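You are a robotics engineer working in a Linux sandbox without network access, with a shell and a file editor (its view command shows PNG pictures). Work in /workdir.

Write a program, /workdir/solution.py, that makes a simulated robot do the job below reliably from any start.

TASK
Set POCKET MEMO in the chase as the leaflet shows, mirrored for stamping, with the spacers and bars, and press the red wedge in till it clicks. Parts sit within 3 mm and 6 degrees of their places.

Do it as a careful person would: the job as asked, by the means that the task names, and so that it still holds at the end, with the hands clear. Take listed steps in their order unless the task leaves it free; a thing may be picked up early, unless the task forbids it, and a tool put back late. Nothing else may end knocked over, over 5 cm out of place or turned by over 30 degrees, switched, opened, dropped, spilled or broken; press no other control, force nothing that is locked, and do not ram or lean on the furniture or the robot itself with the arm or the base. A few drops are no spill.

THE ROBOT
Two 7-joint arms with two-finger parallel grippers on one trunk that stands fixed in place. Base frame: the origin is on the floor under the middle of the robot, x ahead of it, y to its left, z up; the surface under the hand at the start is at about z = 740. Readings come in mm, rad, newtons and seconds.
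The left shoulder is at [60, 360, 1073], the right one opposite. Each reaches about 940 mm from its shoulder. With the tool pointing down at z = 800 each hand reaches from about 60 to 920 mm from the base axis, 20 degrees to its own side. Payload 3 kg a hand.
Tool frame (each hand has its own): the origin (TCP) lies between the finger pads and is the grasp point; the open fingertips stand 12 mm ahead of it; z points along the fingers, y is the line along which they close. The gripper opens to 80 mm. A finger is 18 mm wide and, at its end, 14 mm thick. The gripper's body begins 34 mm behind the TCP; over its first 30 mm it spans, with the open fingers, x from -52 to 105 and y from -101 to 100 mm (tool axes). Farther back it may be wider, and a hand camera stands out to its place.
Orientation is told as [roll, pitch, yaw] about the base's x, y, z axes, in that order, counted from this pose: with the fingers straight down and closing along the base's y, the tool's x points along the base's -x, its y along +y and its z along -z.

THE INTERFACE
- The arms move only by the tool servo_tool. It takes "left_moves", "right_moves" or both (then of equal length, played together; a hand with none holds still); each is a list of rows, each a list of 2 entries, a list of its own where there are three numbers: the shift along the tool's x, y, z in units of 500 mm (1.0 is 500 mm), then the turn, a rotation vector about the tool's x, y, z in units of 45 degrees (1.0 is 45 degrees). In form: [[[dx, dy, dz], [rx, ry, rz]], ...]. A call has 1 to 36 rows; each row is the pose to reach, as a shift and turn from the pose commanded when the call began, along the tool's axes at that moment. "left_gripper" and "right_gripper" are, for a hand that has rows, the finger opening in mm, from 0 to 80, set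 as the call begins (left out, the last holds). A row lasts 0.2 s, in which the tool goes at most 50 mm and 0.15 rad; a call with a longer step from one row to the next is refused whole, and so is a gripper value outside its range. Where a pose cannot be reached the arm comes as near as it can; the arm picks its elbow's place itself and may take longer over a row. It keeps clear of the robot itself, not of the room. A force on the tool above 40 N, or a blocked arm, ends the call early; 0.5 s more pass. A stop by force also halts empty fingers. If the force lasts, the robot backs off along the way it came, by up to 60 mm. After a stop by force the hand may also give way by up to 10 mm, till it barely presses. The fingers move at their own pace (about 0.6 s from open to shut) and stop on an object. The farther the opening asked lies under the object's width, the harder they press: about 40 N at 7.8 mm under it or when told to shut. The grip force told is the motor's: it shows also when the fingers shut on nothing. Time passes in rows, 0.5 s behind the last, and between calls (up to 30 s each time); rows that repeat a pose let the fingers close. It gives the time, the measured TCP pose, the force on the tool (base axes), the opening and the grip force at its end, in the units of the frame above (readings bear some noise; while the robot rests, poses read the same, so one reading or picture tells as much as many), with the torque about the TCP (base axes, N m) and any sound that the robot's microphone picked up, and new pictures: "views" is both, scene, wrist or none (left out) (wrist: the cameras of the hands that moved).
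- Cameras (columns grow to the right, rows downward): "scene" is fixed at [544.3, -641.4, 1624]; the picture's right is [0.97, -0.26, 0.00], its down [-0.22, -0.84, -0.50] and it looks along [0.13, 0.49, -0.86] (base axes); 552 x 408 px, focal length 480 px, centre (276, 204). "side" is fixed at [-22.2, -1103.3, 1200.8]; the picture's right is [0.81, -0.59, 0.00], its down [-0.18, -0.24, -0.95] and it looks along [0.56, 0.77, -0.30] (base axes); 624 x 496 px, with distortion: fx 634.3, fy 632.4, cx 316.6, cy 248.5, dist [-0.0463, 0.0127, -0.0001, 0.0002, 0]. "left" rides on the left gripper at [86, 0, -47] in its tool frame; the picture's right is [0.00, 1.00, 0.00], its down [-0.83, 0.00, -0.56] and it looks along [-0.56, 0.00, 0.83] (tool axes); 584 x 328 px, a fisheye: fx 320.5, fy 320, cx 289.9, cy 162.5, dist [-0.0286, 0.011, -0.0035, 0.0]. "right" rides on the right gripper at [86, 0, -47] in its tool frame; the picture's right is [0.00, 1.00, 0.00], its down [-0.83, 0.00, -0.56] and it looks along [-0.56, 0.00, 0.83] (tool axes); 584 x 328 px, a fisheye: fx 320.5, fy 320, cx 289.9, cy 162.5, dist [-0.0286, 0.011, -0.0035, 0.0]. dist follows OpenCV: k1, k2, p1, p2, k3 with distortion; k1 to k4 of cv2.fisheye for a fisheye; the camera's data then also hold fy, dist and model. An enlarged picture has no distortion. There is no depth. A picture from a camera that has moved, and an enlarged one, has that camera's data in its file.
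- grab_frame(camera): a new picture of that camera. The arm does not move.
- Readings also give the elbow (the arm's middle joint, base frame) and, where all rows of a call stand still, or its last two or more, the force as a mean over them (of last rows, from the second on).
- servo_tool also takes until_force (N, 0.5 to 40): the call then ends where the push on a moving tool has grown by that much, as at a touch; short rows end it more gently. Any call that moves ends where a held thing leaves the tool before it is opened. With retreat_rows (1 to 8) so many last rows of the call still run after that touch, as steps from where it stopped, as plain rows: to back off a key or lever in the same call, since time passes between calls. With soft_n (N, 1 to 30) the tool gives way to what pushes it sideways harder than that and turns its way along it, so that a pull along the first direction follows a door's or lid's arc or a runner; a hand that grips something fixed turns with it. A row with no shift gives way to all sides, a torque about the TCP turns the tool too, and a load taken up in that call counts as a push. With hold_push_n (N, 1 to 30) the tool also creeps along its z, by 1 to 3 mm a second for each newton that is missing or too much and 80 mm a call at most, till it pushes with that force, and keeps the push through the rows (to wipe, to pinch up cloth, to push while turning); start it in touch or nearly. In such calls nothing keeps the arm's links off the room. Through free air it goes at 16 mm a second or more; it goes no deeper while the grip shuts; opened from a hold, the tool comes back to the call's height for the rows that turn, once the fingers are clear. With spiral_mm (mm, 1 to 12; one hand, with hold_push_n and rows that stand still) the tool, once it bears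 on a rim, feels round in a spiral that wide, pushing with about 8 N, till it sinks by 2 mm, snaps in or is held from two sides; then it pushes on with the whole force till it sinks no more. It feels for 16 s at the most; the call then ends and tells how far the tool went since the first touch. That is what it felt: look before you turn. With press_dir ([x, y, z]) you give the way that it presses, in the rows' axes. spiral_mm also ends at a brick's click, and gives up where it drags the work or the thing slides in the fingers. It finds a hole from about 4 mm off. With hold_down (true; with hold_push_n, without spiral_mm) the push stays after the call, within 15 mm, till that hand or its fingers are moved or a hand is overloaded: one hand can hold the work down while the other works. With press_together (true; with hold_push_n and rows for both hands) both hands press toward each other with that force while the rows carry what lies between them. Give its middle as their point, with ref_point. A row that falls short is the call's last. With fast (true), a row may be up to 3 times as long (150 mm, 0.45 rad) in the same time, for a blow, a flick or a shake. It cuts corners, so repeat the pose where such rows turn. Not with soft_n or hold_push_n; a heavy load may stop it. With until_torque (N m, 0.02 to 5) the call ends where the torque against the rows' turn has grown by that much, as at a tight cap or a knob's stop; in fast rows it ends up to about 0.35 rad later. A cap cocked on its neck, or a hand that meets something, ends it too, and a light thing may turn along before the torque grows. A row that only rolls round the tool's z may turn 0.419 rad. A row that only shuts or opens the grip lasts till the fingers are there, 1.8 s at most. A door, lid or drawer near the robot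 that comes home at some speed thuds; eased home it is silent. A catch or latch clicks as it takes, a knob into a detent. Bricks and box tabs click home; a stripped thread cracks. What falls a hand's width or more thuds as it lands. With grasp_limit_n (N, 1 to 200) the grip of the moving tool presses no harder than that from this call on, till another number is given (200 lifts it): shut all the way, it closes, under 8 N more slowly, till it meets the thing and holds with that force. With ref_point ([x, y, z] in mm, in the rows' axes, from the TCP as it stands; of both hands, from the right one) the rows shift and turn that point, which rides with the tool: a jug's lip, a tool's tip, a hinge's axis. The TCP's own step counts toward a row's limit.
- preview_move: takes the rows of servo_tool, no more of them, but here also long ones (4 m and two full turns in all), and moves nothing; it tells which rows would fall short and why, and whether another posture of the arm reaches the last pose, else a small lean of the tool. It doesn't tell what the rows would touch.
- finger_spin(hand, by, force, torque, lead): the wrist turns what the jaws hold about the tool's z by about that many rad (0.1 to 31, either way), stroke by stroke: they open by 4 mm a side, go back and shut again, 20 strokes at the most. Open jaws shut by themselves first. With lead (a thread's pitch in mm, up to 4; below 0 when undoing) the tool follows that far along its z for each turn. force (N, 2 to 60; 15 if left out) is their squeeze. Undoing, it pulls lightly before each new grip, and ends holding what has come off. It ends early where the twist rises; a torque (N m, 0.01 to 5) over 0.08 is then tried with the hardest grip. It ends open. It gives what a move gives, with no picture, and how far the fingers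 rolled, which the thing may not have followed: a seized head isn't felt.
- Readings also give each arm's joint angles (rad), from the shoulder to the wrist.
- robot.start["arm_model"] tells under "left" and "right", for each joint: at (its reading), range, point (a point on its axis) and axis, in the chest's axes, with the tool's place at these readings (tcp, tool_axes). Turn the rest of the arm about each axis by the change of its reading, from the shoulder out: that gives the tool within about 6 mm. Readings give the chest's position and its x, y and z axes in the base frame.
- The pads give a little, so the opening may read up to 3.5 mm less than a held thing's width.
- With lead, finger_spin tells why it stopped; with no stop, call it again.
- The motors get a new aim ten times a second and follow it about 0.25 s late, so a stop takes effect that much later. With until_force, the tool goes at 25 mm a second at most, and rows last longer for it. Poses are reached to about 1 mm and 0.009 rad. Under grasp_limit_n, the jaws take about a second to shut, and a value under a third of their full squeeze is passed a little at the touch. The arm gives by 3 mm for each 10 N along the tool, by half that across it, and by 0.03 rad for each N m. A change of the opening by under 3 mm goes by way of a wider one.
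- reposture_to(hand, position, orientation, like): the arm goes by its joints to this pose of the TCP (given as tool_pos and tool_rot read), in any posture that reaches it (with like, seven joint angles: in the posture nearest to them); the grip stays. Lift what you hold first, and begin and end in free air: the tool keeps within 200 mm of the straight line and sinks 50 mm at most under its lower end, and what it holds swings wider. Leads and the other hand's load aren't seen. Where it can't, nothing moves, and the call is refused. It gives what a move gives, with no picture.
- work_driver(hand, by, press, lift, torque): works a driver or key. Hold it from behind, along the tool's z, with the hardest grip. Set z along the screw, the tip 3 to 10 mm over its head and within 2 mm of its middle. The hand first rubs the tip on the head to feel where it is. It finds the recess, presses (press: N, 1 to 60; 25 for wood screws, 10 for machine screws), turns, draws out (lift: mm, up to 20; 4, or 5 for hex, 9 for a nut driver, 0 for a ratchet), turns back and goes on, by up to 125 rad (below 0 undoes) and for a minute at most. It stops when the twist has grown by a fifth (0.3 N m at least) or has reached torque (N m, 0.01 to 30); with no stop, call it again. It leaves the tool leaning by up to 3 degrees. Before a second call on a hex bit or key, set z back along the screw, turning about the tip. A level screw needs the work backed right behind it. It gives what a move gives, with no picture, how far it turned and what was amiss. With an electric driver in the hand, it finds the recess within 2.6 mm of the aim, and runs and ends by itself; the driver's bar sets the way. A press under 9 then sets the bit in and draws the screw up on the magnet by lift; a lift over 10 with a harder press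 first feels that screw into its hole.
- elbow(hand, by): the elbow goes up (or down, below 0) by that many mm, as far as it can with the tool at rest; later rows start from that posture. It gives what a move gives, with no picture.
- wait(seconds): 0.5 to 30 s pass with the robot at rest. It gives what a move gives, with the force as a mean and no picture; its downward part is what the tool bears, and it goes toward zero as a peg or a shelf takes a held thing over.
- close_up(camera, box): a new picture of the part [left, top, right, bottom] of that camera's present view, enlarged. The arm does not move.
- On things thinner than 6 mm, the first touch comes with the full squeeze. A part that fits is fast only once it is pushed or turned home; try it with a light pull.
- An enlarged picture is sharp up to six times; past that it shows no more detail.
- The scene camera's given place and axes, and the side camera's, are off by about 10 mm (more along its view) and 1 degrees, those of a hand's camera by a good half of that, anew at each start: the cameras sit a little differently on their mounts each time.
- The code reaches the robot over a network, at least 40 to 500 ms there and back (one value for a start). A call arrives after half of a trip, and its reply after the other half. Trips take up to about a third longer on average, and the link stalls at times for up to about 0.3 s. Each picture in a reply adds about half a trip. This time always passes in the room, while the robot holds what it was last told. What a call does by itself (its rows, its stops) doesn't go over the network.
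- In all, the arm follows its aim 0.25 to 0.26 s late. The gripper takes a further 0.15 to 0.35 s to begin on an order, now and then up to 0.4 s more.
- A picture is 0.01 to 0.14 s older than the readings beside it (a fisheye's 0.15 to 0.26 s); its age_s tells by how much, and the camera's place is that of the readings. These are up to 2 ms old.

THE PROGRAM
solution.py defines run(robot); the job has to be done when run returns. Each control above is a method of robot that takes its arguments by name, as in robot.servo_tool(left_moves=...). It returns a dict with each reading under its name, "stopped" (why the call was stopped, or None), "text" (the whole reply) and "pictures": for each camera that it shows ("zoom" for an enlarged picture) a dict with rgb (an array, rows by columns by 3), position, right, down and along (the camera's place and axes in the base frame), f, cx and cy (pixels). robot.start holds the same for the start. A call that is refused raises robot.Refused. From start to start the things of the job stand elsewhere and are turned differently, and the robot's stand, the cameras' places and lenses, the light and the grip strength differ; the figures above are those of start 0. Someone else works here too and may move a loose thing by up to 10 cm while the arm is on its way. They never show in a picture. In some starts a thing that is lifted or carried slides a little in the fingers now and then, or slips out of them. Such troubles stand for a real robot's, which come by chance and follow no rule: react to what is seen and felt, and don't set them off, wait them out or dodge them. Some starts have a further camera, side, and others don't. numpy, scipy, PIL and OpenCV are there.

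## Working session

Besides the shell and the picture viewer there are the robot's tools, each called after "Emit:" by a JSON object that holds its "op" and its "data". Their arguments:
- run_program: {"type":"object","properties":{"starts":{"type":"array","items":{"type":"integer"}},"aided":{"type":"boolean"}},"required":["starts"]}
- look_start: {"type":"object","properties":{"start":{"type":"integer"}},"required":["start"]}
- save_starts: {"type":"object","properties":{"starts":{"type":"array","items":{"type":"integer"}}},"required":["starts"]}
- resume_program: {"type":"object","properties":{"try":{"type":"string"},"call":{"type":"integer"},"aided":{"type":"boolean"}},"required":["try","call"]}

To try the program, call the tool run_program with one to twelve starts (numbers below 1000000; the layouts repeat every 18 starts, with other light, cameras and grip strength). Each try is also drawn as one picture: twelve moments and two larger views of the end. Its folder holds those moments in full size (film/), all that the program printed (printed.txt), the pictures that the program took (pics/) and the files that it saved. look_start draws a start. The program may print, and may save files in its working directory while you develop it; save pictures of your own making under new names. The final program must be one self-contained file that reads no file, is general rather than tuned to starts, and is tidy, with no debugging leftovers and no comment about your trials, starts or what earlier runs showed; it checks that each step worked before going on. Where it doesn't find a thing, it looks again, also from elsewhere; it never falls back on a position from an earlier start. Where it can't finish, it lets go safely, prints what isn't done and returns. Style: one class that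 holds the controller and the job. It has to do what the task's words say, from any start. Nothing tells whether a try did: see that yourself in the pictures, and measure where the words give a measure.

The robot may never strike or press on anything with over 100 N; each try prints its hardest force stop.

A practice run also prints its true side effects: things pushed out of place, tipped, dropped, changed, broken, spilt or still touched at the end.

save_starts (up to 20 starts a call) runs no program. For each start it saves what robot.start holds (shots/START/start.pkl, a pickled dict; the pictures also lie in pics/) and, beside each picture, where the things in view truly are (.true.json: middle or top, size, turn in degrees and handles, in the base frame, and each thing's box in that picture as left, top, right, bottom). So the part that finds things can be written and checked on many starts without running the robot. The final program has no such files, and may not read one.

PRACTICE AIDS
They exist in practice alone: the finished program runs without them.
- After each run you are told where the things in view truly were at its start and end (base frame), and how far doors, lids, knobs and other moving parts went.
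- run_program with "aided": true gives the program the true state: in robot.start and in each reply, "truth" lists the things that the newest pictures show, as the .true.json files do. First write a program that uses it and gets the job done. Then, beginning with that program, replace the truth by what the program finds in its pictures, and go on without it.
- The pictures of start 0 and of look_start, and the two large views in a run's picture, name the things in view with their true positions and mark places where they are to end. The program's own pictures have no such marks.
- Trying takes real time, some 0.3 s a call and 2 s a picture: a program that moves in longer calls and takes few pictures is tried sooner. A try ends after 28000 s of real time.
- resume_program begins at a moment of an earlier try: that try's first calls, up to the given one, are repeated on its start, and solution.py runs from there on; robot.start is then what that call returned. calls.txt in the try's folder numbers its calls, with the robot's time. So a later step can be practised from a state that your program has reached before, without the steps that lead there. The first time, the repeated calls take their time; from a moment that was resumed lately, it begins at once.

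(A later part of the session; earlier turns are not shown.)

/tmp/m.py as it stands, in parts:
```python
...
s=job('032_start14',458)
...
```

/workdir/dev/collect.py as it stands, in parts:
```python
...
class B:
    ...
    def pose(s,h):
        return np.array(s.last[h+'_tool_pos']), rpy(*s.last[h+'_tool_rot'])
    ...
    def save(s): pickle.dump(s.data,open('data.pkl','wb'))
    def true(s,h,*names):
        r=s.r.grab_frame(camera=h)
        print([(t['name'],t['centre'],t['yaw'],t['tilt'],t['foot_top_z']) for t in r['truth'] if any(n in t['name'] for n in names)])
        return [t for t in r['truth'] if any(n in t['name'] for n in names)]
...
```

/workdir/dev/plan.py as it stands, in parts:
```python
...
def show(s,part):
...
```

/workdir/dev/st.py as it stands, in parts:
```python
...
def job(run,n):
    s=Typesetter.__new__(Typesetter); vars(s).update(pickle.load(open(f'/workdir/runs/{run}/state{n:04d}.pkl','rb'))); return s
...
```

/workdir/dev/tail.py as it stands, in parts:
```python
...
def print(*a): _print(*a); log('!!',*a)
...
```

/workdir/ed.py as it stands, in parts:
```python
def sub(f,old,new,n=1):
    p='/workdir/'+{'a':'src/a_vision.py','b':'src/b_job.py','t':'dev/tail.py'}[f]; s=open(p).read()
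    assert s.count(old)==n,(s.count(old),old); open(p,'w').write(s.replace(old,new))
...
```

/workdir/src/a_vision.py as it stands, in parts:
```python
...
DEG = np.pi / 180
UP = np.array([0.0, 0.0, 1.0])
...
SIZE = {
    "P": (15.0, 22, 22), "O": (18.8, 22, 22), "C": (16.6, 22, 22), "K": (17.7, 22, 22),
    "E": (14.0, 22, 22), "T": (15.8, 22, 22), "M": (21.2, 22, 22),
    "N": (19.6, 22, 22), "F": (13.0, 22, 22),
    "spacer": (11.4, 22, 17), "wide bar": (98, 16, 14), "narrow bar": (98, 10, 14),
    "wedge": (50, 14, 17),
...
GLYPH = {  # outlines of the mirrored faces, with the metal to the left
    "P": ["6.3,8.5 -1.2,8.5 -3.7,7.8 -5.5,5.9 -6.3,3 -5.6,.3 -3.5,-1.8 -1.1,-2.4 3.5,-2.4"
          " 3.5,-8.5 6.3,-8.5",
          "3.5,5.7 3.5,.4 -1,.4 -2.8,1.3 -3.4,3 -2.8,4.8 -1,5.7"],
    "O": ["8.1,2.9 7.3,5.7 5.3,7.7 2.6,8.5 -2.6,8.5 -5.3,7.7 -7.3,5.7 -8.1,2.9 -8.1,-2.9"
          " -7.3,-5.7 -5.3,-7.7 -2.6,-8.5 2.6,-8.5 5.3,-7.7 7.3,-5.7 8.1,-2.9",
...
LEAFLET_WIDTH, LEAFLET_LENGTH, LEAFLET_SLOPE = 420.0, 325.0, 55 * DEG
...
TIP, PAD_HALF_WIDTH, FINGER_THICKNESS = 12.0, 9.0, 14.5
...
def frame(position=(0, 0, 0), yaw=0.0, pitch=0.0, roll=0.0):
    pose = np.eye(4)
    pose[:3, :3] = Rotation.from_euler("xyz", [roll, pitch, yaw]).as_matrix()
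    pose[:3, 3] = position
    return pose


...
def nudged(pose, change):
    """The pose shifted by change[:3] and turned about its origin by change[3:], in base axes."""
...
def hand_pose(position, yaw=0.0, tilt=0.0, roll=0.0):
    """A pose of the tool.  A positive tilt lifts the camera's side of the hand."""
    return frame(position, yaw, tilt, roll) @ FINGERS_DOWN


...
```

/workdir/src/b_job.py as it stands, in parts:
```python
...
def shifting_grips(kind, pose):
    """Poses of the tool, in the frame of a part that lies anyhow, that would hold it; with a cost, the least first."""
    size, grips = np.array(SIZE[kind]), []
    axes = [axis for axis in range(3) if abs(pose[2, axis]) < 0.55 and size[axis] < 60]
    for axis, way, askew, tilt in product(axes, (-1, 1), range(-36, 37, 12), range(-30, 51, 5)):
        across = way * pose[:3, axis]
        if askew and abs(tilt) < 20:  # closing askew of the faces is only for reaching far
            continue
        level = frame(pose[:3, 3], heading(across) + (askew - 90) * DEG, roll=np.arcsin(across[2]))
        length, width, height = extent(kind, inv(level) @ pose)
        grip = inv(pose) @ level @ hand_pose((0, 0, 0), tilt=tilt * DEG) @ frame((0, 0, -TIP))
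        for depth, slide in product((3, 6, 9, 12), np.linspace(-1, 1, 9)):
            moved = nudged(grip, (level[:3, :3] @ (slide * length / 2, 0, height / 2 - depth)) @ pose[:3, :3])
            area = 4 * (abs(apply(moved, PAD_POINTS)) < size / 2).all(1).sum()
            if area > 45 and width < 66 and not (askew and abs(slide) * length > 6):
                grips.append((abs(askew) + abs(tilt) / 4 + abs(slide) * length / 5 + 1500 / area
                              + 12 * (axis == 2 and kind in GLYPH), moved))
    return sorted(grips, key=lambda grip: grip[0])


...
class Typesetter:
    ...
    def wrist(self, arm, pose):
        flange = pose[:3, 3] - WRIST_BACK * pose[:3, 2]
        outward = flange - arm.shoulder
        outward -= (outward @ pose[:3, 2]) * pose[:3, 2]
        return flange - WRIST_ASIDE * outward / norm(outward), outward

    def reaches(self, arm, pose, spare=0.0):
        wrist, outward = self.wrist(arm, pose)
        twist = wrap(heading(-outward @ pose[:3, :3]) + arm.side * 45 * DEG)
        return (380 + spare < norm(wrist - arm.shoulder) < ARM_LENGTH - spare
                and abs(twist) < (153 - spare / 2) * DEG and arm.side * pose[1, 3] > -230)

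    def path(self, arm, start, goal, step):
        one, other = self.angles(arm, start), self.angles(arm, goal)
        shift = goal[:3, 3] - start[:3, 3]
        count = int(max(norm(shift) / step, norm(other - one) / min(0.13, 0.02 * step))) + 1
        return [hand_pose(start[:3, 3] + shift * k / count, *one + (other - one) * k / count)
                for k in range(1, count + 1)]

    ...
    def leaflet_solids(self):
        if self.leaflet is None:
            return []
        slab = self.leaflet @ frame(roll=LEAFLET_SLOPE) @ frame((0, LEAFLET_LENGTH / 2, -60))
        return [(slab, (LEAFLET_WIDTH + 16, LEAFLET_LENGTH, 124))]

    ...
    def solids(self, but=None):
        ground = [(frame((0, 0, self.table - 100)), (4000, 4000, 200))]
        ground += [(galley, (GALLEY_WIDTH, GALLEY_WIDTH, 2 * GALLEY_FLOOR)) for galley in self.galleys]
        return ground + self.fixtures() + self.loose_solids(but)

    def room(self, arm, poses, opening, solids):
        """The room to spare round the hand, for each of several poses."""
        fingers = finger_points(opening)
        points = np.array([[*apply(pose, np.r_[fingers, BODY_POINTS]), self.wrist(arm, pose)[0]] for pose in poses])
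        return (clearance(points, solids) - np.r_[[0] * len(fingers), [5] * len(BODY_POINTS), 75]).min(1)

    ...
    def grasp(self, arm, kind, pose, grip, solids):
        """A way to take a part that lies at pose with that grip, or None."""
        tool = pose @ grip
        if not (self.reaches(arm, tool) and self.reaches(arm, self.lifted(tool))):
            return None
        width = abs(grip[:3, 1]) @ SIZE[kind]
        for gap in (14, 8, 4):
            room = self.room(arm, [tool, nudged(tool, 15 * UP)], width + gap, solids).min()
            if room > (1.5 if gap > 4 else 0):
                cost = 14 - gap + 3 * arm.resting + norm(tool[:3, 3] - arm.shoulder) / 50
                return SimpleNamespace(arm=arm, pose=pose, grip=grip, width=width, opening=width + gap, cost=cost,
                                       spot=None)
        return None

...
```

```bash
cd /workdir && cat dev/tail.py; cat sm.sh; cat seg.sh; cat dev/st.py; cat /tmp/m.py; cat build.py; cat ed.py; ls; ls runs 2>/dev/null | tail -20
```

```text
# ================= DEV TAIL
import pickle, time, sys, os
np.set_printoptions(suppress=True, linewidth=200)
_NAME={'blank spacer':'spacer','locking wedge':'wedge','wide bar':'wide bar','narrow bar':'narrow bar',**{f'letter {c.lower()} type':c for c in GLYPH}}
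_LOG=open('log.txt','w'); _S=SimpleNamespace(n=0,truth=[],job=None,k=0)
def log(*a): _LOG.write(' '.join(str(x) for x in a)+'\n'); _LOG.flush()
_print=print
def print(*a): _print(*a); log('!!',*a)
def _p(pose):
    r,p,y=Rotation.from_matrix(pose[:3,:3]).as_euler('xyz')/DEG
    return f'({pose[0,3]:.1f} {pose[1,3]:.1f} {pose[2,3]:.1f} y{y:.1f} p{p:.1f} r{r:.1f})'
class _Robot:
    def __init__(s,r): s.r=r; s.start=r.start; s.Refused=r.Refused
    def __getattr__(s,name):
        def f(**kw):
            _S.n+=1
            out=getattr(s.r,name)(**kw)
            if out.get('pictures'): _S.truth=out.get('truth') or []
            return out
        return f
_fit=fit
def fit(views,kind,pose,solids=(),*a,**kw):
    r=_fit(views,kind,pose,solids,*a,**kw); who=sys._getframe(1).f_code.co_name
    if who in ('detect','fit_fallen'): return r
    T=[t for t in _S.truth if _NAME.get(t['name'])==kind or kind=='chase' and 'chase' in t['name']]
    t=min(T,key=lambda t:norm(r.pose[:3,3]-t['centre']),default=None)
    d=(r.pose-pose)[:3,3].round(1)
    log(f'   fit[{_S.n}] {who} {kind} {_p(r.pose)} d{d} share {r.share:.2f}/{r.strength:.2f}/{r.sought}',f"true {t['centre'][:2]} z{t['foot_top_z']} y{t['yaw']} t{t['tilt']}" if t else '')
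    if who!='fit_mount':
        vs=[SimpleNamespace(**{**vars(v),'arm':None,'image':None}) for v in views]
        pickle.dump((vs,kind,pose,list(solids),a,kw,r),open(f'fit{_S.n:04d}.pkl','wb'))
    return r
_ff=fit_fallen
def fit_fallen(views,kind,pose,*a):
    r=_ff(views,kind,pose,*a)
    t=min([t for t in _S.truth if _NAME.get(t['name'])==kind],key=lambda t:norm(r.pose[:3,3]-t['centre']),default=None)
    log(f'   fit[{_S.n}] FALLEN {kind} {_p(r.pose)} d{(r.pose-pose)[:3,3].round(1)} share {r.share:.2f}/{r.strength:.2f}/{r.sought}',f"true {t['centre'][:2]} z{t['foot_top_z']} y{t['yaw']} t{t['tilt']}" if t else '')
    pickle.dump(([SimpleNamespace(**{**vars(v),'arm':None,'image':None}) for v in views],kind,pose,a[1],a,{},r),open(f'fit{_S.n:04d}.pkl','wb'))
    return r
class Dev(Typesetter):
    def move(s,arm,*goals,**kw):
        goal=goals[-1] if goals else arm.aim
        ok=super().move(arm,*goals,**kw); n=s.now
        extra=[l[:150].replace('the force on the tool changed by as much as was asked; the commanded pose now lies on the row','touch').split("'s line")[0].replace('stopped in ','')+l[185:330] for l in n['text'].split('\n') if not l.startswith(('left_','right_','chest','time')) and 'joints allow' not in l]
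        fr=[sys._getframe(i).f_code.co_name for i in (1,2,3)]; who=next(f for f in fr if f not in('trim','travel','ease','move'))
        e=s.tool(arm)[:3,3]-goal[:3,3]
        log(f"[{_S.n}] t{n['time']:.0f} {arm.name[0]} {who} {_p(goal@FINGERS_DOWN)} e{e.round(1)} F{n[arm.name+'_ft_force']} w{n[arm.name+'_gripper_width']} E{n[arm.name+'_elbow'][1]:.0f}/{n[arm.name+'_joint angles'][2]:.1f}",'' if ok else 'STOP',*extra)
        return ok
    def picture(s,*a,**k):
        v=super().picture(*a,**k); v.n=_S.n; return v
    def calibrate(s,arm):
        super().calibrate(arm); log('CAL',arm.name,arm.mount[:3,3].round(1),_p(s.chase))
    def take_stock(s,views):
        super().take_stock(views)
        log('STOCK',' '.join(f'{p.kind}:{p.score:.2f}@{p.pose[0,3]:.0f},{p.pose[1,3]:.0f}' for p in s.parts if p.score>.42))
        log('FIX',[_p(g) for g in s.galleys],s.leaflet is not None and _p(s.leaflet))
    def snapshot(s):
        pickle.dump({k:v for k,v in vars(s).items() if k not in('robot','now')},open(f'state{_S.n:04d}.pkl','wb'))
    def bring(s,slot):
        s.snapshot(); log(f'=== BRING {slot.kind} at call {_S.n}')
        if STOP_AT is not None and slot is s.slots[STOP_AT]: raise RuntimeError('dev stop')
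        _S.k+=1
        if _S.k>MAX_BRINGS: raise RuntimeError('dev limit')
        super().bring(slot)
    def press_wedge(s,a):
        s.snapshot(); log(f'=== PRESS at call {_S.n}'); super().press_wedge(a)
    def check_slot(s,arm,slot,part):
        super().check_slot(arm,slot,part)
        T=[t for t in _S.truth if _NAME.get(t['name'])==slot.kind]; t=min(T,key=lambda t:norm(part.pose[:3,3]-t['centre']),default=None)
        log('   SLOT',slot.kind,_p(s.offset(slot,part.pose)),t and ('vs true',(part.pose[:2,3]-t['centre'][:2]).round(1).tolist(),t['yaw'],t['tilt'],t['foot_top_z']))
    def feel(s,arm,slot,c,way):
        b=arm.held.pose.copy(); super().feel(arm,slot,c,way); log('   FELT',(inv(b)@arm.held.pose)[:3,3].round(1))
    def get_bearings(s,a):
        if not s.parts: super().get_bearings(a)
def run(robot):
    job=Dev(_Robot(robot))
    if RESUME:
        vars(job).update(pickle.loads(bytes.fromhex(RESUME[1]))); _S.n=RESUME[0]
    job.work()
#!/bin/bash
# sm.sh RUNPREFIX : summary
for d in /workdir/runs/$1*; do echo "# $d"; python3 - $d/log.txt <<'P'
import sys,re
out=[]
for l in open(sys.argv[1]):
    l=l.strip()
    if l.startswith('==='): out.append('| '+l.replace('=== ','').replace('BRING ','').replace(' at call ','@'))
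    elif l.startswith('SLOT'):
        m=re.search(r'\((\S+) (\S+) \S+ y(\S+)',l); out.append('(%s,%s,%s°)'%m.groups())
    elif l.startswith('FELT'):
        v=max(map(float,re.findall(r'-?\d+\.?\d*',l)),key=abs); out.append('f%.1f'%v)
    elif l.startswith('!!'): out.append('['+l[3:].replace('Trying again: ','')+']')
print(' '.join(out))
P
done
#!/bin/bash
# seg.sh RUN FROMCALL TOCALL [grep regex]
python3 - "$@" <<'P'
import sys,re,os
run,a,b=sys.argv[1],int(sys.argv[2]),int(sys.argv[3]); pat=sys.argv[4] if len(sys.argv)>4 else '.'; n=0
for l in open(f'/workdir/runs/{run}/log.txt'):
    m=re.match(r'\s*(?:fit)?\[(\d+)\]',l)
    if m: n=int(m.group(1))
    if a<n<=b and re.search(pat,l) and not re.search(os.environ.get('X','refit_chase|park| examine'),l): print(re.sub(r' +',' ',l.rstrip())[:int(os.environ.get('W',170))])
P
import sys,pickle,time,glob,json
src=open('/workdir/src/a_vision.py').read()+open('/workdir/src/b_job.py').read()
exec(compile(src,'sol','exec'))
np.set_printoptions(suppress=True,linewidth=200,precision=2)
def job(run,n):
    s=Typesetter.__new__(Typesetter); vars(s).update(pickle.load(open(f'/workdir/runs/{run}/state{n:04d}.pkl','rb'))); return s
def pp(pose):
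    r,p,y=Rotation.from_matrix(pose[:3,:3]).as_euler('xyz')/DEG
    return f'({pose[0,3]:.1f} {pose[1,3]:.1f} {pose[2,3]:.1f} y{y:.1f} p{p:.1f} r{r:.1f})'
exec(open('/workdir/dev/st.py').read())
s=job('032_start14',458)
part=max((p for p in s.parts if p.kind=='O'),key=lambda p:p.score); slot=[x for x in s.slots if x.filled is None][0]
print(pp(part.pose),'leaflet',pp(s.leaflet),apply(inv(s.leaflet),part.pose[:3,3]))
print([(p.kind,round(float(p.score),2),p.pose[:2,3].round()) for p in s.parts if p.score>.45])
sol=s.solids(part); arm=s.arms[0]; rows=[]
for cost,g in shifting_grips('O',part.pose):
    t=part.pose@g
    if s.reaches(arm,t) and s.reaches(arm,s.lifted(t)):
        w=abs(g[:3,1])@SIZE['O']
        rows.append((s.room(arm,[t,nudged(t,15*UP)],w+4,sol).min(),s.room(arm,[t],w+4,s.leaflet_solids()).min(),cost,pp(t@FINGERS_DOWN),len(list(ways_down('O',inv(squared(inv(g))),0)))))
print(len(rows))
for r in sorted(rows)[::-1][:8]: print(r)
import sys,argparse
p=argparse.ArgumentParser(); p.add_argument('--final',action='store_true'); p.add_argument('--stop',type=int); p.add_argument('--max',type=int,default=60); p.add_argument('--resume',nargs=2)
a=p.parse_args()
s=open('/workdir/src/a_vision.py').read()+open('/workdir/src/b_job.py').read()
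if not a.final:
    r=None
    if a.resume: r=(int(a.resume[1]),open(f'/workdir/runs/{a.resume[0]}/state{int(a.resume[1]):04d}.pkl','rb').read().hex())
    s+=open('/workdir/dev/tail.py').read()+f'STOP_AT={a.stop}\nMAX_BRINGS={a.max}\nRESUME={r!r}\n'
compile(s,'solution.py','exec'); open('/workdir/solution.py','w').write(s)
def sub(f,old,new,n=1):
    p='/workdir/'+{'a':'src/a_vision.py','b':'src/b_job.py','t':'dev/tail.py'}[f]; s=open(p).read()
    assert s.count(old)==n,(s.count(old),old); open(p,'w').write(s.replace(old,new))
def between(f,a,b,new):
    p='/workdir/'+{'a':'src/a_vision.py','b':'src/b_job.py','t':'dev/tail.py'}[f]; s=open(p).read()
    assert s.count(a)==1,(s.count(a),a); i=s.index(a); j=s.index(b,i+1); open(p,'w').write(s[:i]+new+s[j:])
build.py
dev
ed.py
lg.sh
pics
runs
seg.sh
shots
sm.sh
solution.py
src
start0
024_start0
024_start1
024_start3
024_start4
025_start0
026_start0
027_start3
028_start3
029_start3
030_start3
031_start0
031_start1
031_start13
031_start4
032_start14
032_start17
032_start5
032_start6
032_start7
032_start8
```

View /workdir/pics/m.png

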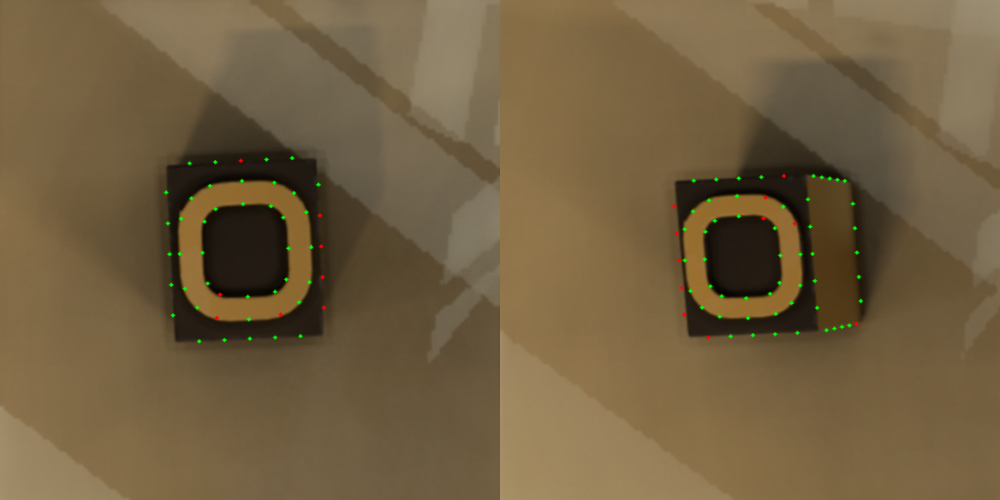

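```bash
cd /workdir && python3 /tmp/m.py; ls shots/14/pics; python3 - <<'E'
import json,glob
for f in sorted(glob.glob('/workdir/shots/14/pics/*.true.json'))[:4]:
    d=json.load(open(f))
    print(f)
    for t in (d if isinstance(d,list) else d.get('things',d)):
        if 'leaf' in t['name'] or 'galley' in t['name'] or ' o ' in t['name']: print({k:v for k,v in t.items() if k not in('box',)})
E
python3 - <<'E'
from PIL import Image
import glob
ims=[Image.open(f) for f in sorted(glob.glob('/workdir/shots/14/pics/*s[ci]*.png'))]
W=sum(i.width for i in ims); H=max(i.height for i in ims)
o=Image.new('RGB',(W,H)); x=0
for i in ims: o.paste(i,(x,0)); x+=i.width
o=o.resize((int(W*1.4),int(H*1.4)),Image.LANCZOS); o.save('/workdir/pics/m.png')
E
```

```text
(916.9 -273.2 751.1 y102.1 p-0.3 r-0.1) leaflet (813.6 6.4 740.5 y-89.6 p0.0 r0.0) [280.37 101.17  10.59]
[('O', 1.0, array([ 917., -273.])), ('F', 0.89, array([ 595., -220.])), ('N', 0.89, array([708., 144.])), ('narrow bar', 0.87, array([ 701., -477.])), ('wedge', 0.87, array([ 843., -364.])), ('spacer', 0.79, array([ 717., -129.]))]
354
(np.float64(-2.752627275845148), np.float64(-1.6388277607717612), np.float64(40.02272727272727), '(912.0 -276.8 763.5 y35.9 p-30.0 r0.3)', 1)
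(np.float64(-2.7640833147270047), np.float64(-1.375180867091359), np.float64(44.0), '(912.0 -276.8 766.5 y35.9 p-30.0 r0.3)', 1)
(np.float64(-2.7755393536088047), np.float64(-1.3643607012304813), np.float64(54.9375), '(912.1 -276.8 769.5 y35.9 p-30.0 r0.3)', 1)
(np.float64(-4.405909159134694), np.float64(-3.3531806912349396), np.float64(38.19642857142857), '(912.0 -276.8 760.5 y35.9 p-30.0 r0.3)', 1)
(np.float64(-12.830807324569385), np.float64(-12.830807324569385), np.float64(42.9375), '(911.4 -275.8 769.5 y23.9 p-30.0 r0.3)', 1)
(np.float64(-14.537707006682588), np.float64(-14.537707006682588), np.float64(42.59100308674083), '(899.8 -276.9 760.8 y-168.2 p50.0 r-0.4)', 1)
(np.float64(-14.547142020092231), np.float64(-14.547142020092231), np.float64(32.43103448275862), '(911.4 -275.8 766.5 y23.9 p-30.0 r0.3)', 1)
(np.float64(-15.02892308910468), np.float64(-15.02892308910468), np.float64(38.14102586735103), '(902.5 -276.4 763.8 y-168.2 p50.0 r-0.4)', 1)
000_left.json
000_left.png
000_left.true.json
000_right.json
000_right.png
000_right.true.json
000_scene.json
000_scene.png
000_scene.true.json
000_side.json
000_side.png
000_side.true.json
/workdir/shots/14/pics/000_left.true.json
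{'name': 'letter o type', 'centre': [917.0, -273.0, 752.0], 'size': [19.0, 22.0, 23.0], 'yaw': -78.0, 'tilt': 0, 'foot_top_z': [740.0, 763.0]}
{'name': 'letter o type', 'centre': [587.0, -443.0, 752.0], 'size': [19.0, 22.0, 23.0], 'yaw': -158.0, 'tilt': 0, 'foot_top_z': [740.0, 763.0]}
{'name': 'type galley', 'centre': [654.0, 146.0, 744.0], 'size': [190.0, 190.0, 9.0], 'yaw': -92.0, 'tilt': 0, 'foot_top_z': [740.0, 749.0]}
/workdir/shots/14/pics/000_right.true.json
{'name': 'letter o type', 'centre': [917.0, -273.0, 752.0], 'size': [19.0, 22.0, 23.0], 'yaw': -78.0, 'tilt': 0, 'foot_top_z': [740.0, 763.0]}
{'name': 'letter o type', 'centre': [587.0, -443.0, 752.0], 'size': [19.0, 22.0, 23.0], 'yaw': -158.0, 'tilt': 0, 'foot_top_z': [740.0, 763.0]}
{'name': 'type galley', 'centre': [654.0, 146.0, 744.0], 'size': [190.0, 190.0, 9.0], 'yaw': -92.0, 'tilt': 0, 'foot_top_z': [740.0, 749.0]}
/workdir/shots/14/pics/000_scene.true.json
{'name': 'letter o type', 'centre': [917.0, -273.0, 752.0], 'size': [19.0, 22.0, 23.0], 'yaw': -78.0, 'tilt': 0, 'foot_top_z': [740.0, 763.0]}
{'name': 'letter o type', 'centre': [587.0, -443.0, 752.0], 'size': [19.0, 22.0, 23.0], 'yaw': -158.0, 'tilt': 0, 'foot_top_z': [740.0, 763.0]}
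{'name': 'type galley', 'centre': [654.0, 146.0, 744.0], 'size': [190.0, 190.0, 9.0], 'yaw': -92.0, 'tilt': 0, 'foot_top_z': [740.0, 749.0]}
/workdir/shots/14/pics/000_side.true.json
{'name': 'letter o type', 'centre': [917.0, -273.0, 752.0], 'size': [19.0, 22.0, 23.0], 'yaw': -78.0, 'tilt': 0, 'foot_top_z': [740.0, 763.0]}
{'name': 'letter o type', 'centre': [587.0, -443.0, 752.0], 'size': [19.0, 22.0, 23.0], 'yaw': -158.0, 'tilt': 0, 'foot_top_z': [740.0, 763.0]}
{'name': 'type galley', 'centre': [654.0, 146.0, 744.0], 'size': [190.0, 190.0, 9.0], 'yaw': -92.0, 'tilt': 0, 'foot_top_z': [740.0, 749.0]}
```

View /workdir/pics/m.png

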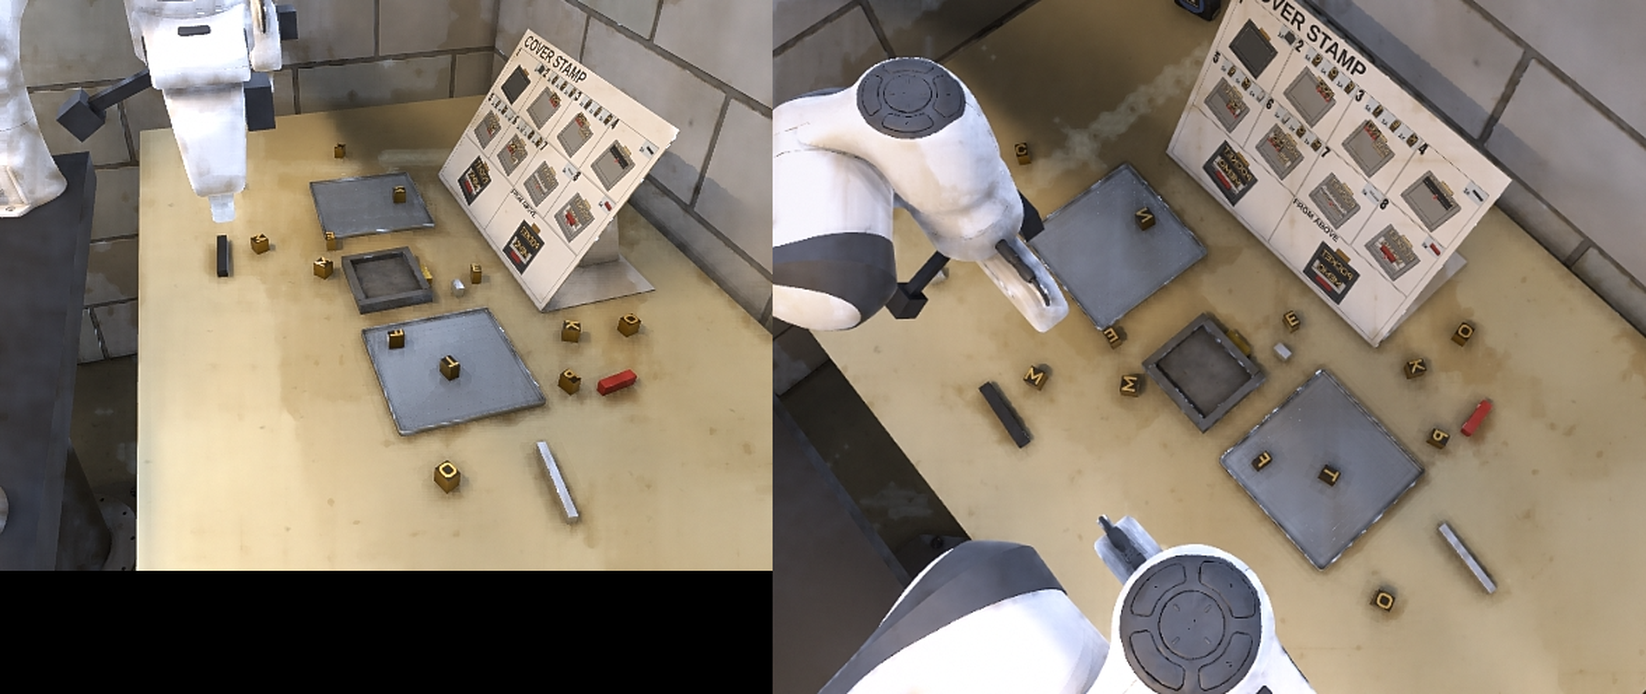

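```bash
cd /workdir && cat dev/plan.py; python3 - <<'E'
from ed import *
sub('b','range(-36, 37, 12), range(-30, 51, 5)','range(-36, 37, 6), range(-30, 51, 5)')
E
python3 /tmp/m.py; grep -h "take" runs/03[12]*/log.txt | grep -v fit | awk '{print $8,$9,$10}' | grep -v "p-\?0\.[0-9] " | sort | uniq -c | sort -k1nr | head -50
```

```text
import sys,warnings; sys.path.insert(0,'/workdir/dev'); warnings.simplefilter('ignore')
from st import *
def show(s,part):
    slot=[x for x in s.slots if x.kind==part.kind and x.filled is None][0]; o=[part.kind,pp(part.pose)]
    for _ in range(5):
        t0=time.time(); solids, spots = s.solids(but=part), s.free_spots(part)
        for c in (1,2,3,4):
            g=s.shifting_grasp(slot,part.pose,solids,spots,c)
            if g: break
        if not g: o.append(f'FAIL {time.time()-t0:.0f}s'); break
        a=s.angles(g.arm,g.pose@g.grip)/DEG; area=4*(abs(apply(g.grip,PAD_POINTS))<np.array(SIZE[part.kind])/2).all(1).sum()
        o.append(f'| c{c} {g.arm.name[0]} {a.round()} w{g.width:.0f}+{g.opening-g.width:.0f} A{area} {time.time()-t0:.0f}s')
        if not g.spot: break
        o.append(f'-> t{s.angles(g.arm,g.spot[0]@g.grip)[1]/DEG:.0f} lean{Rotation.from_matrix((inv(g.spot[0])@g.spot[1])[:3,:3]).magnitude()/DEG:.0f}'); part.pose=g.spot[1]
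    print(*o)
if __name__=='__main__':
    s=job('024_start0',587); show(s,[p for p in s.parts if p.kind=='O'][0])
    s=job('024_start0',63)
    for p in s.parts:
        if p.score>.6 and p.kind in('C','K','wide bar','wedge','narrow bar'): show(s,p)
    s=job('024_start3',322)
    for k,r in (('spacer',1),('spacer',2),('E',1),('E',2),('M',5),('wedge',2),('narrow bar',2)):
        show(s,SimpleNamespace(kind=k,pose=frame((520,-290,740),.3)@rested(k,RESTINGS[r]),score=1))
    show(s,SimpleNamespace(kind='E',pose=s.chase@frame((-20,-32,0))@rested('E',frame(roll=.6)@RESTINGS[1]),score=1))
    show(s,SimpleNamespace(kind='E',pose=s.chase@frame((-20,-32,0))@rested('E',frame(roll=.6)),score=1))
(916.9 -273.2 751.1 y102.1 p-0.3 r-0.1) leaflet (813.6 6.4 740.5 y-89.6 p0.0 r0.0) [280.37 101.17  10.59]
[('O', 1.0, array([ 917., -273.])), ('F', 0.89, array([ 595., -220.])), ('N', 0.89, array([708., 144.])), ('narrow bar', 0.87, array([ 701., -477.])), ('wedge', 0.87, array([ 843., -364.])), ('spacer', 0.79, array([ 717., -129.]))]
569
(np.float64(-2.752627275845148), np.float64(-1.6388277607717612), np.float64(40.02272727272727), '(912.0 -276.8 763.5 y35.9 p-30.0 r0.3)', 1)
(np.float64(-2.7640833147270047), np.float64(-1.375180867091359), np.float64(44.0), '(912.0 -276.8 766.5 y35.9 p-30.0 r0.3)', 1)
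(np.float64(-2.7755393536088047), np.float64(-1.3643607012304813), np.float64(54.9375), '(912.1 -276.8 769.5 y35.9 p-30.0 r0.3)', 1)
(np.float64(-4.405909159134694), np.float64(-3.3531806912349396), np.float64(38.19642857142857), '(912.0 -276.8 760.5 y35.9 p-30.0 r0.3)', 1)
(np.float64(-6.020050495986226), np.float64(-6.020050495986226), np.float64(48.9375), '(911.7 -276.3 769.5 y29.9 p-30.0 r0.3)', 1)
(np.float64(-6.994825994282159), np.float64(-6.994825994282159), np.float64(38.0), '(911.7 -276.3 766.5 y29.9 p-30.0 r0.3)', 1)
(np.float64(-7.69812374262658), np.float64(3.159524818423037), np.float64(43.96551724137931), '(912.4 -277.3 760.5 y41.9 p-30.0 r0.3)', 1)
(np.float64(-8.39009021796658), np.float64(-8.39009021796658), np.float64(49.25), '(912.5 -275.9 770.0 y30.0 p-25.0 r0.3)', 1)
      6 y-90.2 p-20.0 r0.1)
      5 y-178.0 p5.0 r0.2)
      5 y10.9 p20.0 r0.2)
      5 y2.5 p-15.0 r0.4)
      5 y5.0 p-20.0 r-0.3)
      4 y-125.7 p-15.0 r0.2)
      4 y-127.6 p-20.0 r-0.9)
      4 y-165.2 p30.0 r-0.0)
      4 y-178.2 p50.0 r0.1)
      4 y-48.8 p-5.0 r0.1)
      4 y-5.6 p-10.0 r0.4)
      4 y-80.0 p-20.0 r0.0)
      4 y167.1 p-20.0 r0.3)
      4 y167.3 p-15.0 r-0.1)
      4 y173.3 p35.0 r-0.2)
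      4 y4.9 p-5.0 r0.3)
      4 y43.8 p35.0 r-0.4)
      4 y89.5 p1.6 r-0.5)
      3 y-147.7 p5.0 r0.2)
      3 y-171.0 p-20.0 r0.0)
      3 y-71.2 p20.0 r-0.0)
      3 y-9.2 p10.0 r-0.3)
      3 y130.2 p25.0 r-0.3)
      3 y159.1 p-20.0 r-0.6)
      3 y173.5 p50.0 r0.8)
      3 y26.6 p20.0 r-0.2)
      3 y7.3 p-5.0 r0.3)
      2 y173.1 p45.0 r0.4)
      2 y173.5 p50.0 r0.9)
      2 y173.7 p50.0 r1.1)
      2 y173.8 p45.0 r1.3)
```

```bash
cd /workdir && cat > /tmp/m2.py <<'E'
exec(open('/workdir/dev/st.py').read())
s=job('032_start14',458)
part=max((p for p in s.parts if p.kind=='O'),key=lambda p:p.score)
arm=s.arms[0]; L=s.leaflet_solids(); sol=[x for x in s.solids(part) if x[1][0]!=LEAFLET_WIDTH+16]
top=part.pose[:3,3]+(0,0,5)
for yaw in (-114,-102,-90,-78,-66,-54,-42,-24,12,24,36,42,48,66,78,90,102,114,126,138,156,168,180,192,204):
  out=[]
  for tilt in (-30,-25,-20,-10,0,10,20,30,40,50):
    t=hand_pose(top,yaw*DEG,tilt*DEG)@frame((0,0,-TIP))
    if s.reaches(arm,t): out.append(f'{tilt}: r{norm(s.wrist(arm,t)[0]-arm.shoulder):.0f} L{s.room(arm,[t,nudged(t,15*UP),nudged(t,50*UP)],30,L).round()} o{s.room(arm,[t],30,sol)[0]:.0f}')
  print(yaw,*out)
E
python3 /tmp/m2.py; grep -h FIX runs/03[12]*/log.txt
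```

```text
-114
-102
-90
-78
-66
-54
-42
-24 -30: r707 L[-52. -52. -38.] o2
12 -30: r697 L[-31. -23.  -7.] o2 -25: r707 L[-35. -26. -10.] o12
24 -30: r701 L[-15. -10.   6.] o2 -25: r710 L[-18. -12.   2.] o12
36 -30: r707 L[-2. -1. 17.] o-3
42 -30: r712 L[ 4.  6. 23.] o-11
48
66
78
90
102
114
126
138 40: r713 L[-48. -47. -49.] o10 50: r707 L[-46. -44. -51.] o2
156 30: r707 L[-52. -52. -38.] o11 40: r694 L[-54. -54. -40.] o10 50: r687 L[-55. -55. -43.] o2
168 30: r700 L[-48. -42. -37.] o11 40: r688 L[-49. -44. -31.] o10 50: r682 L[-51. -46. -26.] o2
180 30: r697 L[-44. -40. -20.] o11 40: r685 L[-42. -33. -13.] o10 50: r682 L[-37. -28.  -8.] o2
192 30: r697 L[-31. -23.  -7.] o11 40: r685 L[-25. -16.  -0.] o10 50: r682 L[-20. -12.   5.] o2
204
FIX ['(751.6 -274.4 740.3 y-1.0 p0.0 r0.0)', '(749.6 114.4 740.3 y1.0 p0.0 r0.0)'] (897.5 -107.5 740.3 y-94.0 p0.0 r0.0)
FIX ['(670.0 -307.1 740.4 y1.0 p0.0 r0.0)', '(652.4 57.3 740.4 y-1.0 p0.0 r0.0)'] (821.6 -110.1 740.4 y-83.5 p0.0 r0.0)
FIX ['(600.4 -275.3 740.5 y1.0 p0.0 r0.0)', '(602.3 109.2 740.5 y-1.0 p0.0 r0.0)'] (752.0 -76.7 740.5 y-88.0 p0.0 r0.0)
FIX ['(651.5 64.7 740.3 y1.0 p0.0 r0.0)', '(652.3 -325.4 740.3 y1.0 p0.0 r0.0)'] (791.1 -36.9 740.3 y-94.0 p0.0 r0.0)
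FIX ['(651.5 64.7 740.3 y1.0 p0.0 r0.0)', '(652.3 -325.4 740.3 y1.0 p0.0 r0.0)'] (791.1 -36.9 740.3 y-94.0 p0.0 r0.0)
FIX ['(654.7 146.1 740.5 y-3.0 p0.0 r0.0)', '(651.4 -274.4 740.5 y1.0 p0.0 r0.0)'] (813.6 6.4 740.5 y-89.6 p0.0 r0.0)
FIX ['(701.5 -222.5 740.3 y1.0 p0.0 r0.0)', '(718.3 201.8 740.3 y3.0 p0.0 r0.0)'] (870.8 27.1 740.3 y-84.9 p0.0 r0.0)
FIX ['(689.9 185.5 740.2 y5.0 p0.0 r0.0)', '(709.9 -258.7 740.2 y-1.0 p0.0 r0.0)'] (839.9 73.4 740.2 y-88.0 p0.0 r0.0)
FIX ['(699.9 215.5 740.3 y1.0 p0.0 r0.0)', '(718.5 -162.2 740.3 y1.0 p0.0 r0.0)'] (869.1 8.5 740.3 y-88.0 p0.0 r0.0)
FIX ['(616.3 -242.4 740.3 y-3.0 p0.0 r0.0)', '(610.2 157.5 740.3 y-3.0 p0.0 r0.0)'] (782.0 19.0 740.3 y-95.5 p0.0 r0.0)
FIX ['(701.6 -225.5 740.5 y1.0 p0.0 r0.0)', '(714.6 182.3 740.5 y-1.0 p0.0 r0.0)'] (865.1 -65.1 740.5 y-89.5 p0.0 r0.0)
```

```bash
cd /workdir && python3 - <<'E'
from ed import *
sub('b','range(-36, 37, 6), range(-30, 51, 5)','range(-36, 37, 12), range(-30, 51, 5)')
sub('b','''                grips.append((abs(askew) + abs(tilt) / 4 + abs(slide) * length / 5 + 1500 / area
                              + 12 * (axis == 2 and kind in GLYPH), moved))
''','''                cost = abs(askew) + abs(tilt) / 4 + abs(slide) * length / 5 + 1500 / area
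                cost += 12 * (axis == 2 and kind in GLYPH)
                # Where the hand has no room over the part, one finger can sweep it in from the side.
                grips += [(cost + 1.5 * abs(aside), moved @ frame((0, aside, 0)))
                          for aside in ((0, -24, 24) if abs(slide) * length < 6 and depth > 6 else (0,))]
''')
sub('b','''        width = abs(grip[:3, 1]) @ SIZE[kind]
        for gap in (14, 8, 4):
            room = self.room(arm, [tool, nudged(tool, 15 * UP)], width + gap, solids).min()
            if room > (1.5 if gap > 4 else 0):
''','''        sweep = abs(inv(grip)[1, 3])
        width = abs(grip[:3, 1]) @ SIZE[kind] + 2 * sweep
        for gap in (14, 8, 4):
            rooms = (self.room(arm, [tool, nudged(tool, 15 * UP)], opening, solids).min()
                     for opening in np.arange(width + gap, width - 2 * sweep, -20))
            if width + gap <= 80 and all(room > (1.5 if gap > 4 else 0) for room in rooms):
''')
E
cat > /tmp/m3.py <<'E'
import sys; sys.path.insert(0,'/workdir/dev')
from plan import *
s=job('032_start14',458)
part=max((p for p in s.parts if p.kind=='O'),key=lambda p:p.score)
show(s,part)
E
python3 /tmp/m3.py
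```

```text
O (916.9 -273.2 751.1 y102.1 p-0.3 r-0.1) FAIL 11s
```

```bash
cd /workdir && ./sm.sh 032_start7; ./sm.sh 032_start6; grep -n "wide bar" runs/032_start7/log.txt | cut -c1-200 | head -20
```

```text
# /workdir/runs/032_start7
| P@68 | P@86 f0.4 (-0.2,-0.0,0.2°) | O@112 f0.2 (-0.3,0.0,-0.2°) | C@138 f-0.5 (0.0,-0.4,0.7°) | K@165 f-0.3 (-0.1,0.1,-0.1°) | E@188 f-0.1 (-0.1,-0.2,-0.7°) | T@217 f0.1 (-1.2,0.1,0.1°) | wide bar@244 f-0.3 (0.7,-2.4,0.0°) [the wide bar does not sit in its place.] | wide bar@278 (-0.2,-3.6,0.2°) [the wide bar does not sit in its place.] | wide bar@287 [there is no place to look from.] | wide bar@293 [there is no place to look from.] | wide bar@294 [there is no place to look from.] | wide bar@295 [there is no place to look from.] | wide bar@296 [there is no place to look from.] | wide bar@297 [there is no place to look from.] | wide bar@298 [there is no place to look from.] | wide bar@299 [there is no place to look from.] [Stopped, as a step failed again and again. Not set: wide bar, spacer, M, E, M, O, spacer, narrow bar, wedge. The wedge is not locked.]
# /workdir/runs/032_start6
| P@68 [the right hand was stopped on its way.] | P@81 [the right hand was stopped on its way.] | P@98 | P@122 f0.9 (-1.1,-0.0,0.1°) (-0.5,0.2,0.6°) | O@165 f0.2 (-0.4,0.2,-0.3°) | C@193 | C@213 [the left hand was stopped on its way.] | C@225 [something is in the way of the fingers at the C.] | C@244 [something is in the way of the fingers at the C.] | C@261 [something is in the way of the fingers at the C.] | C@276 [something is in the way of the fingers at the C.] | C@291 [something is in the way of the fingers at the C.] | C@307 | C@330 f-0.1 (0.4,0.1,0.0°) | K@360 f1.8 (-2.4,0.0,0.7°) (-0.1,0.0,0.3°) | E@394 | E@413 f0.1 (0.3,-0.2,-0.0°) | T@438 f0.7 (-0.9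,0.0,0.4°) | wide bar@469 f0.8 (0.9,0.4,0.1°) | spacer@499 f0.3 (-0.1,-0.0,-0.4°) | M@529 f-0.6 (-0.5,-0.4,-0.3°) | E@557 | E@574 f-0.0 (0.0,0.1,0.7°) | M@602 | M@619 f-0.1 (-0.1,0.1,-0.1°) | O@649 f-0.4 (-0.6,-0.0,0.3°) | spacer@679 f0.6 (-1.1,-0.1,0.0°) | narrow bar@710 f-1.6 (3.6,-3.9,1.4°) [the narrow bar does not sit in its place.] | narrow bar@742 [the narrow bar cannot be gripped where it lies.] | narrow bar@748 [the narrow bar cannot be gripped where it lies.] | narrow bar@754 [the narrow bar cannot be gripped where it lies.] | narrow bar@760 [the narrow bar cannot be gripped where it lies.] | narrow bar@766 [the narrow bar cannot be gripped where it lies.] | narrow bar@772 [the narrow bar cannot be gripped where it lies.] | narrow bar@778 [the narrow bar cannot be gripped where it lies.] | narrow bar@784 [the narrow bar cannot be gripped where it lies.] | narrow bar@790 [the narrow bar cannot be gripped where it lies.] [Stopped, as a step failed again and again. Not set: narrow bar, wedge. The wedge is not locked.]
45:STOCK T:0.86@643,-490 F:0.85@564,-185 O:0.85@684,-87 K:0.85@465,-131 P:0.85@456,-289 N:0.84@666,154 E:0.84@574,220 M:0.84@710,308 M:0.84@432,-65 O:0.83@444,44 C:0.82@438,218 E:0.82@433,337 spacer:0
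242:=== BRING wide bar at call 244
246:   fit[251] recognise wide bar (608.2 324.5 746.7 y66.9 p0.1 r0.0) d[ 0.1  0.3 -0.6] share 0.95/0.50/64 true [608.0, 324.0] z[740.0, 754.0] y-113.0 t0
247:   fit[251] recognise wide bar (608.2 326.6 748.9 y66.8 p0.0 r-90.0) d[0.1 2.3 0.6] share 0.52/0.25/64 true [608.0, 324.0] z[740.0, 754.0] y-113.0 t0
249:   fit[253] take wide bar (608.1 324.2 746.7 y66.9 p0.1 r0.0) d[-0.1 -0.3 -0. ] share 1.00/0.55/38 true [608.0, 324.0] z[740.0, 754.0] y-113.0 t0
255:   fit[259] view_held wide bar (580.9 -29.9 807.4 y-90.1 p-0.3 r-0.0) d[-0.1 -0.5 -0.2] share 0.96/0.53/28 true [581.0, -29.0] z[801.0, 815.0] y90.0 t0
276:   fit[277] check_slot wide bar (580.4 -30.7 755.3 y-90.2 p-0.0 r0.0) d[-2.5 -0.9 -0. ] share 0.84/0.36/50 true [583.0, -30.0] z[748.0, 762.0] y90.0 t0
277:   fit[277] check_slot wide bar (580.4 -30.7 755.3 y-90.2 p-0.0 r0.0) d[ 1.5 -0.9 -0. ] share 0.88/0.36/50 true [583.0, -30.0] z[748.0, 762.0] y90.0 t0
278:   SLOT wide bar (0.7 -2.4 -0.0 y0.0 p-0.0 r0.0) ('vs true', [-2.6, -0.7], 90.0, 0, [748.0, 762.0])
279:!! Trying again: the wide bar does not sit in its place.
281:=== BRING wide bar at call 278
284:   fit[283] recognise wide bar (580.7 -29.2 756.2 y89.9 p0.0 r90.0) d[-1.1 -0.1 -0.1] share 0.72/0.32/64 true [583.0, -30.0] z[748.0, 762.0] y90.0 t0
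285:   fit[283] recognise wide bar (581.7 -29.2 756.3 y89.7 p-0.0 r0.0) d[-0.1 -0.1  1. ] share 0.97/0.45/64 true [583.0, -30.0] z[748.0, 762.0] y90.0 t0
289:   fit[286] check_slot wide bar (581.6 -30.3 756.3 y87.7 p-0.0 r0.0) d[-0.2 -1.1  0. ] share 0.59/0.19/49 true [583.0, -30.0] z[748.0, 762.0] y90.0 t0
290:   fit[286] check_slot wide bar (579.4 -29.7 756.3 y90.1 p-0.0 r0.0) d[-6.4 -0.4 -0. ] share 0.68/0.30/50 true [583.0, -30.0] z[748.0, 762.0] y90.0 t0
291:   SLOT wide bar (-0.2 -3.6 1.0 y0.2 p0.0 r-0.0) ('vs true', [-3.6, 0.3], 90.0, 0, [748.0, 762.0])
292:!! Trying again: the wide bar does not sit in its place.
294:=== BRING wide bar at call 287
297:   fit[292] recognise wide bar (537.0 -28.3 757.3 y89.8 p-0.1 r90.0) d[0.5 0.5 1. ] share 0.51/0.25/80 true [583.0, -30.0] z[748.0, 762.0] y90.0 t0
298:   fit[292] recognise wide bar (536.6 -29.0 754.8 y89.9 p0.1 r-0.0) d[ 0.2 -0.1 -0.5] share 0.47/0.21/80 true [583.0, -30.0] z[748.0, 762.0] y90.0 t0
```

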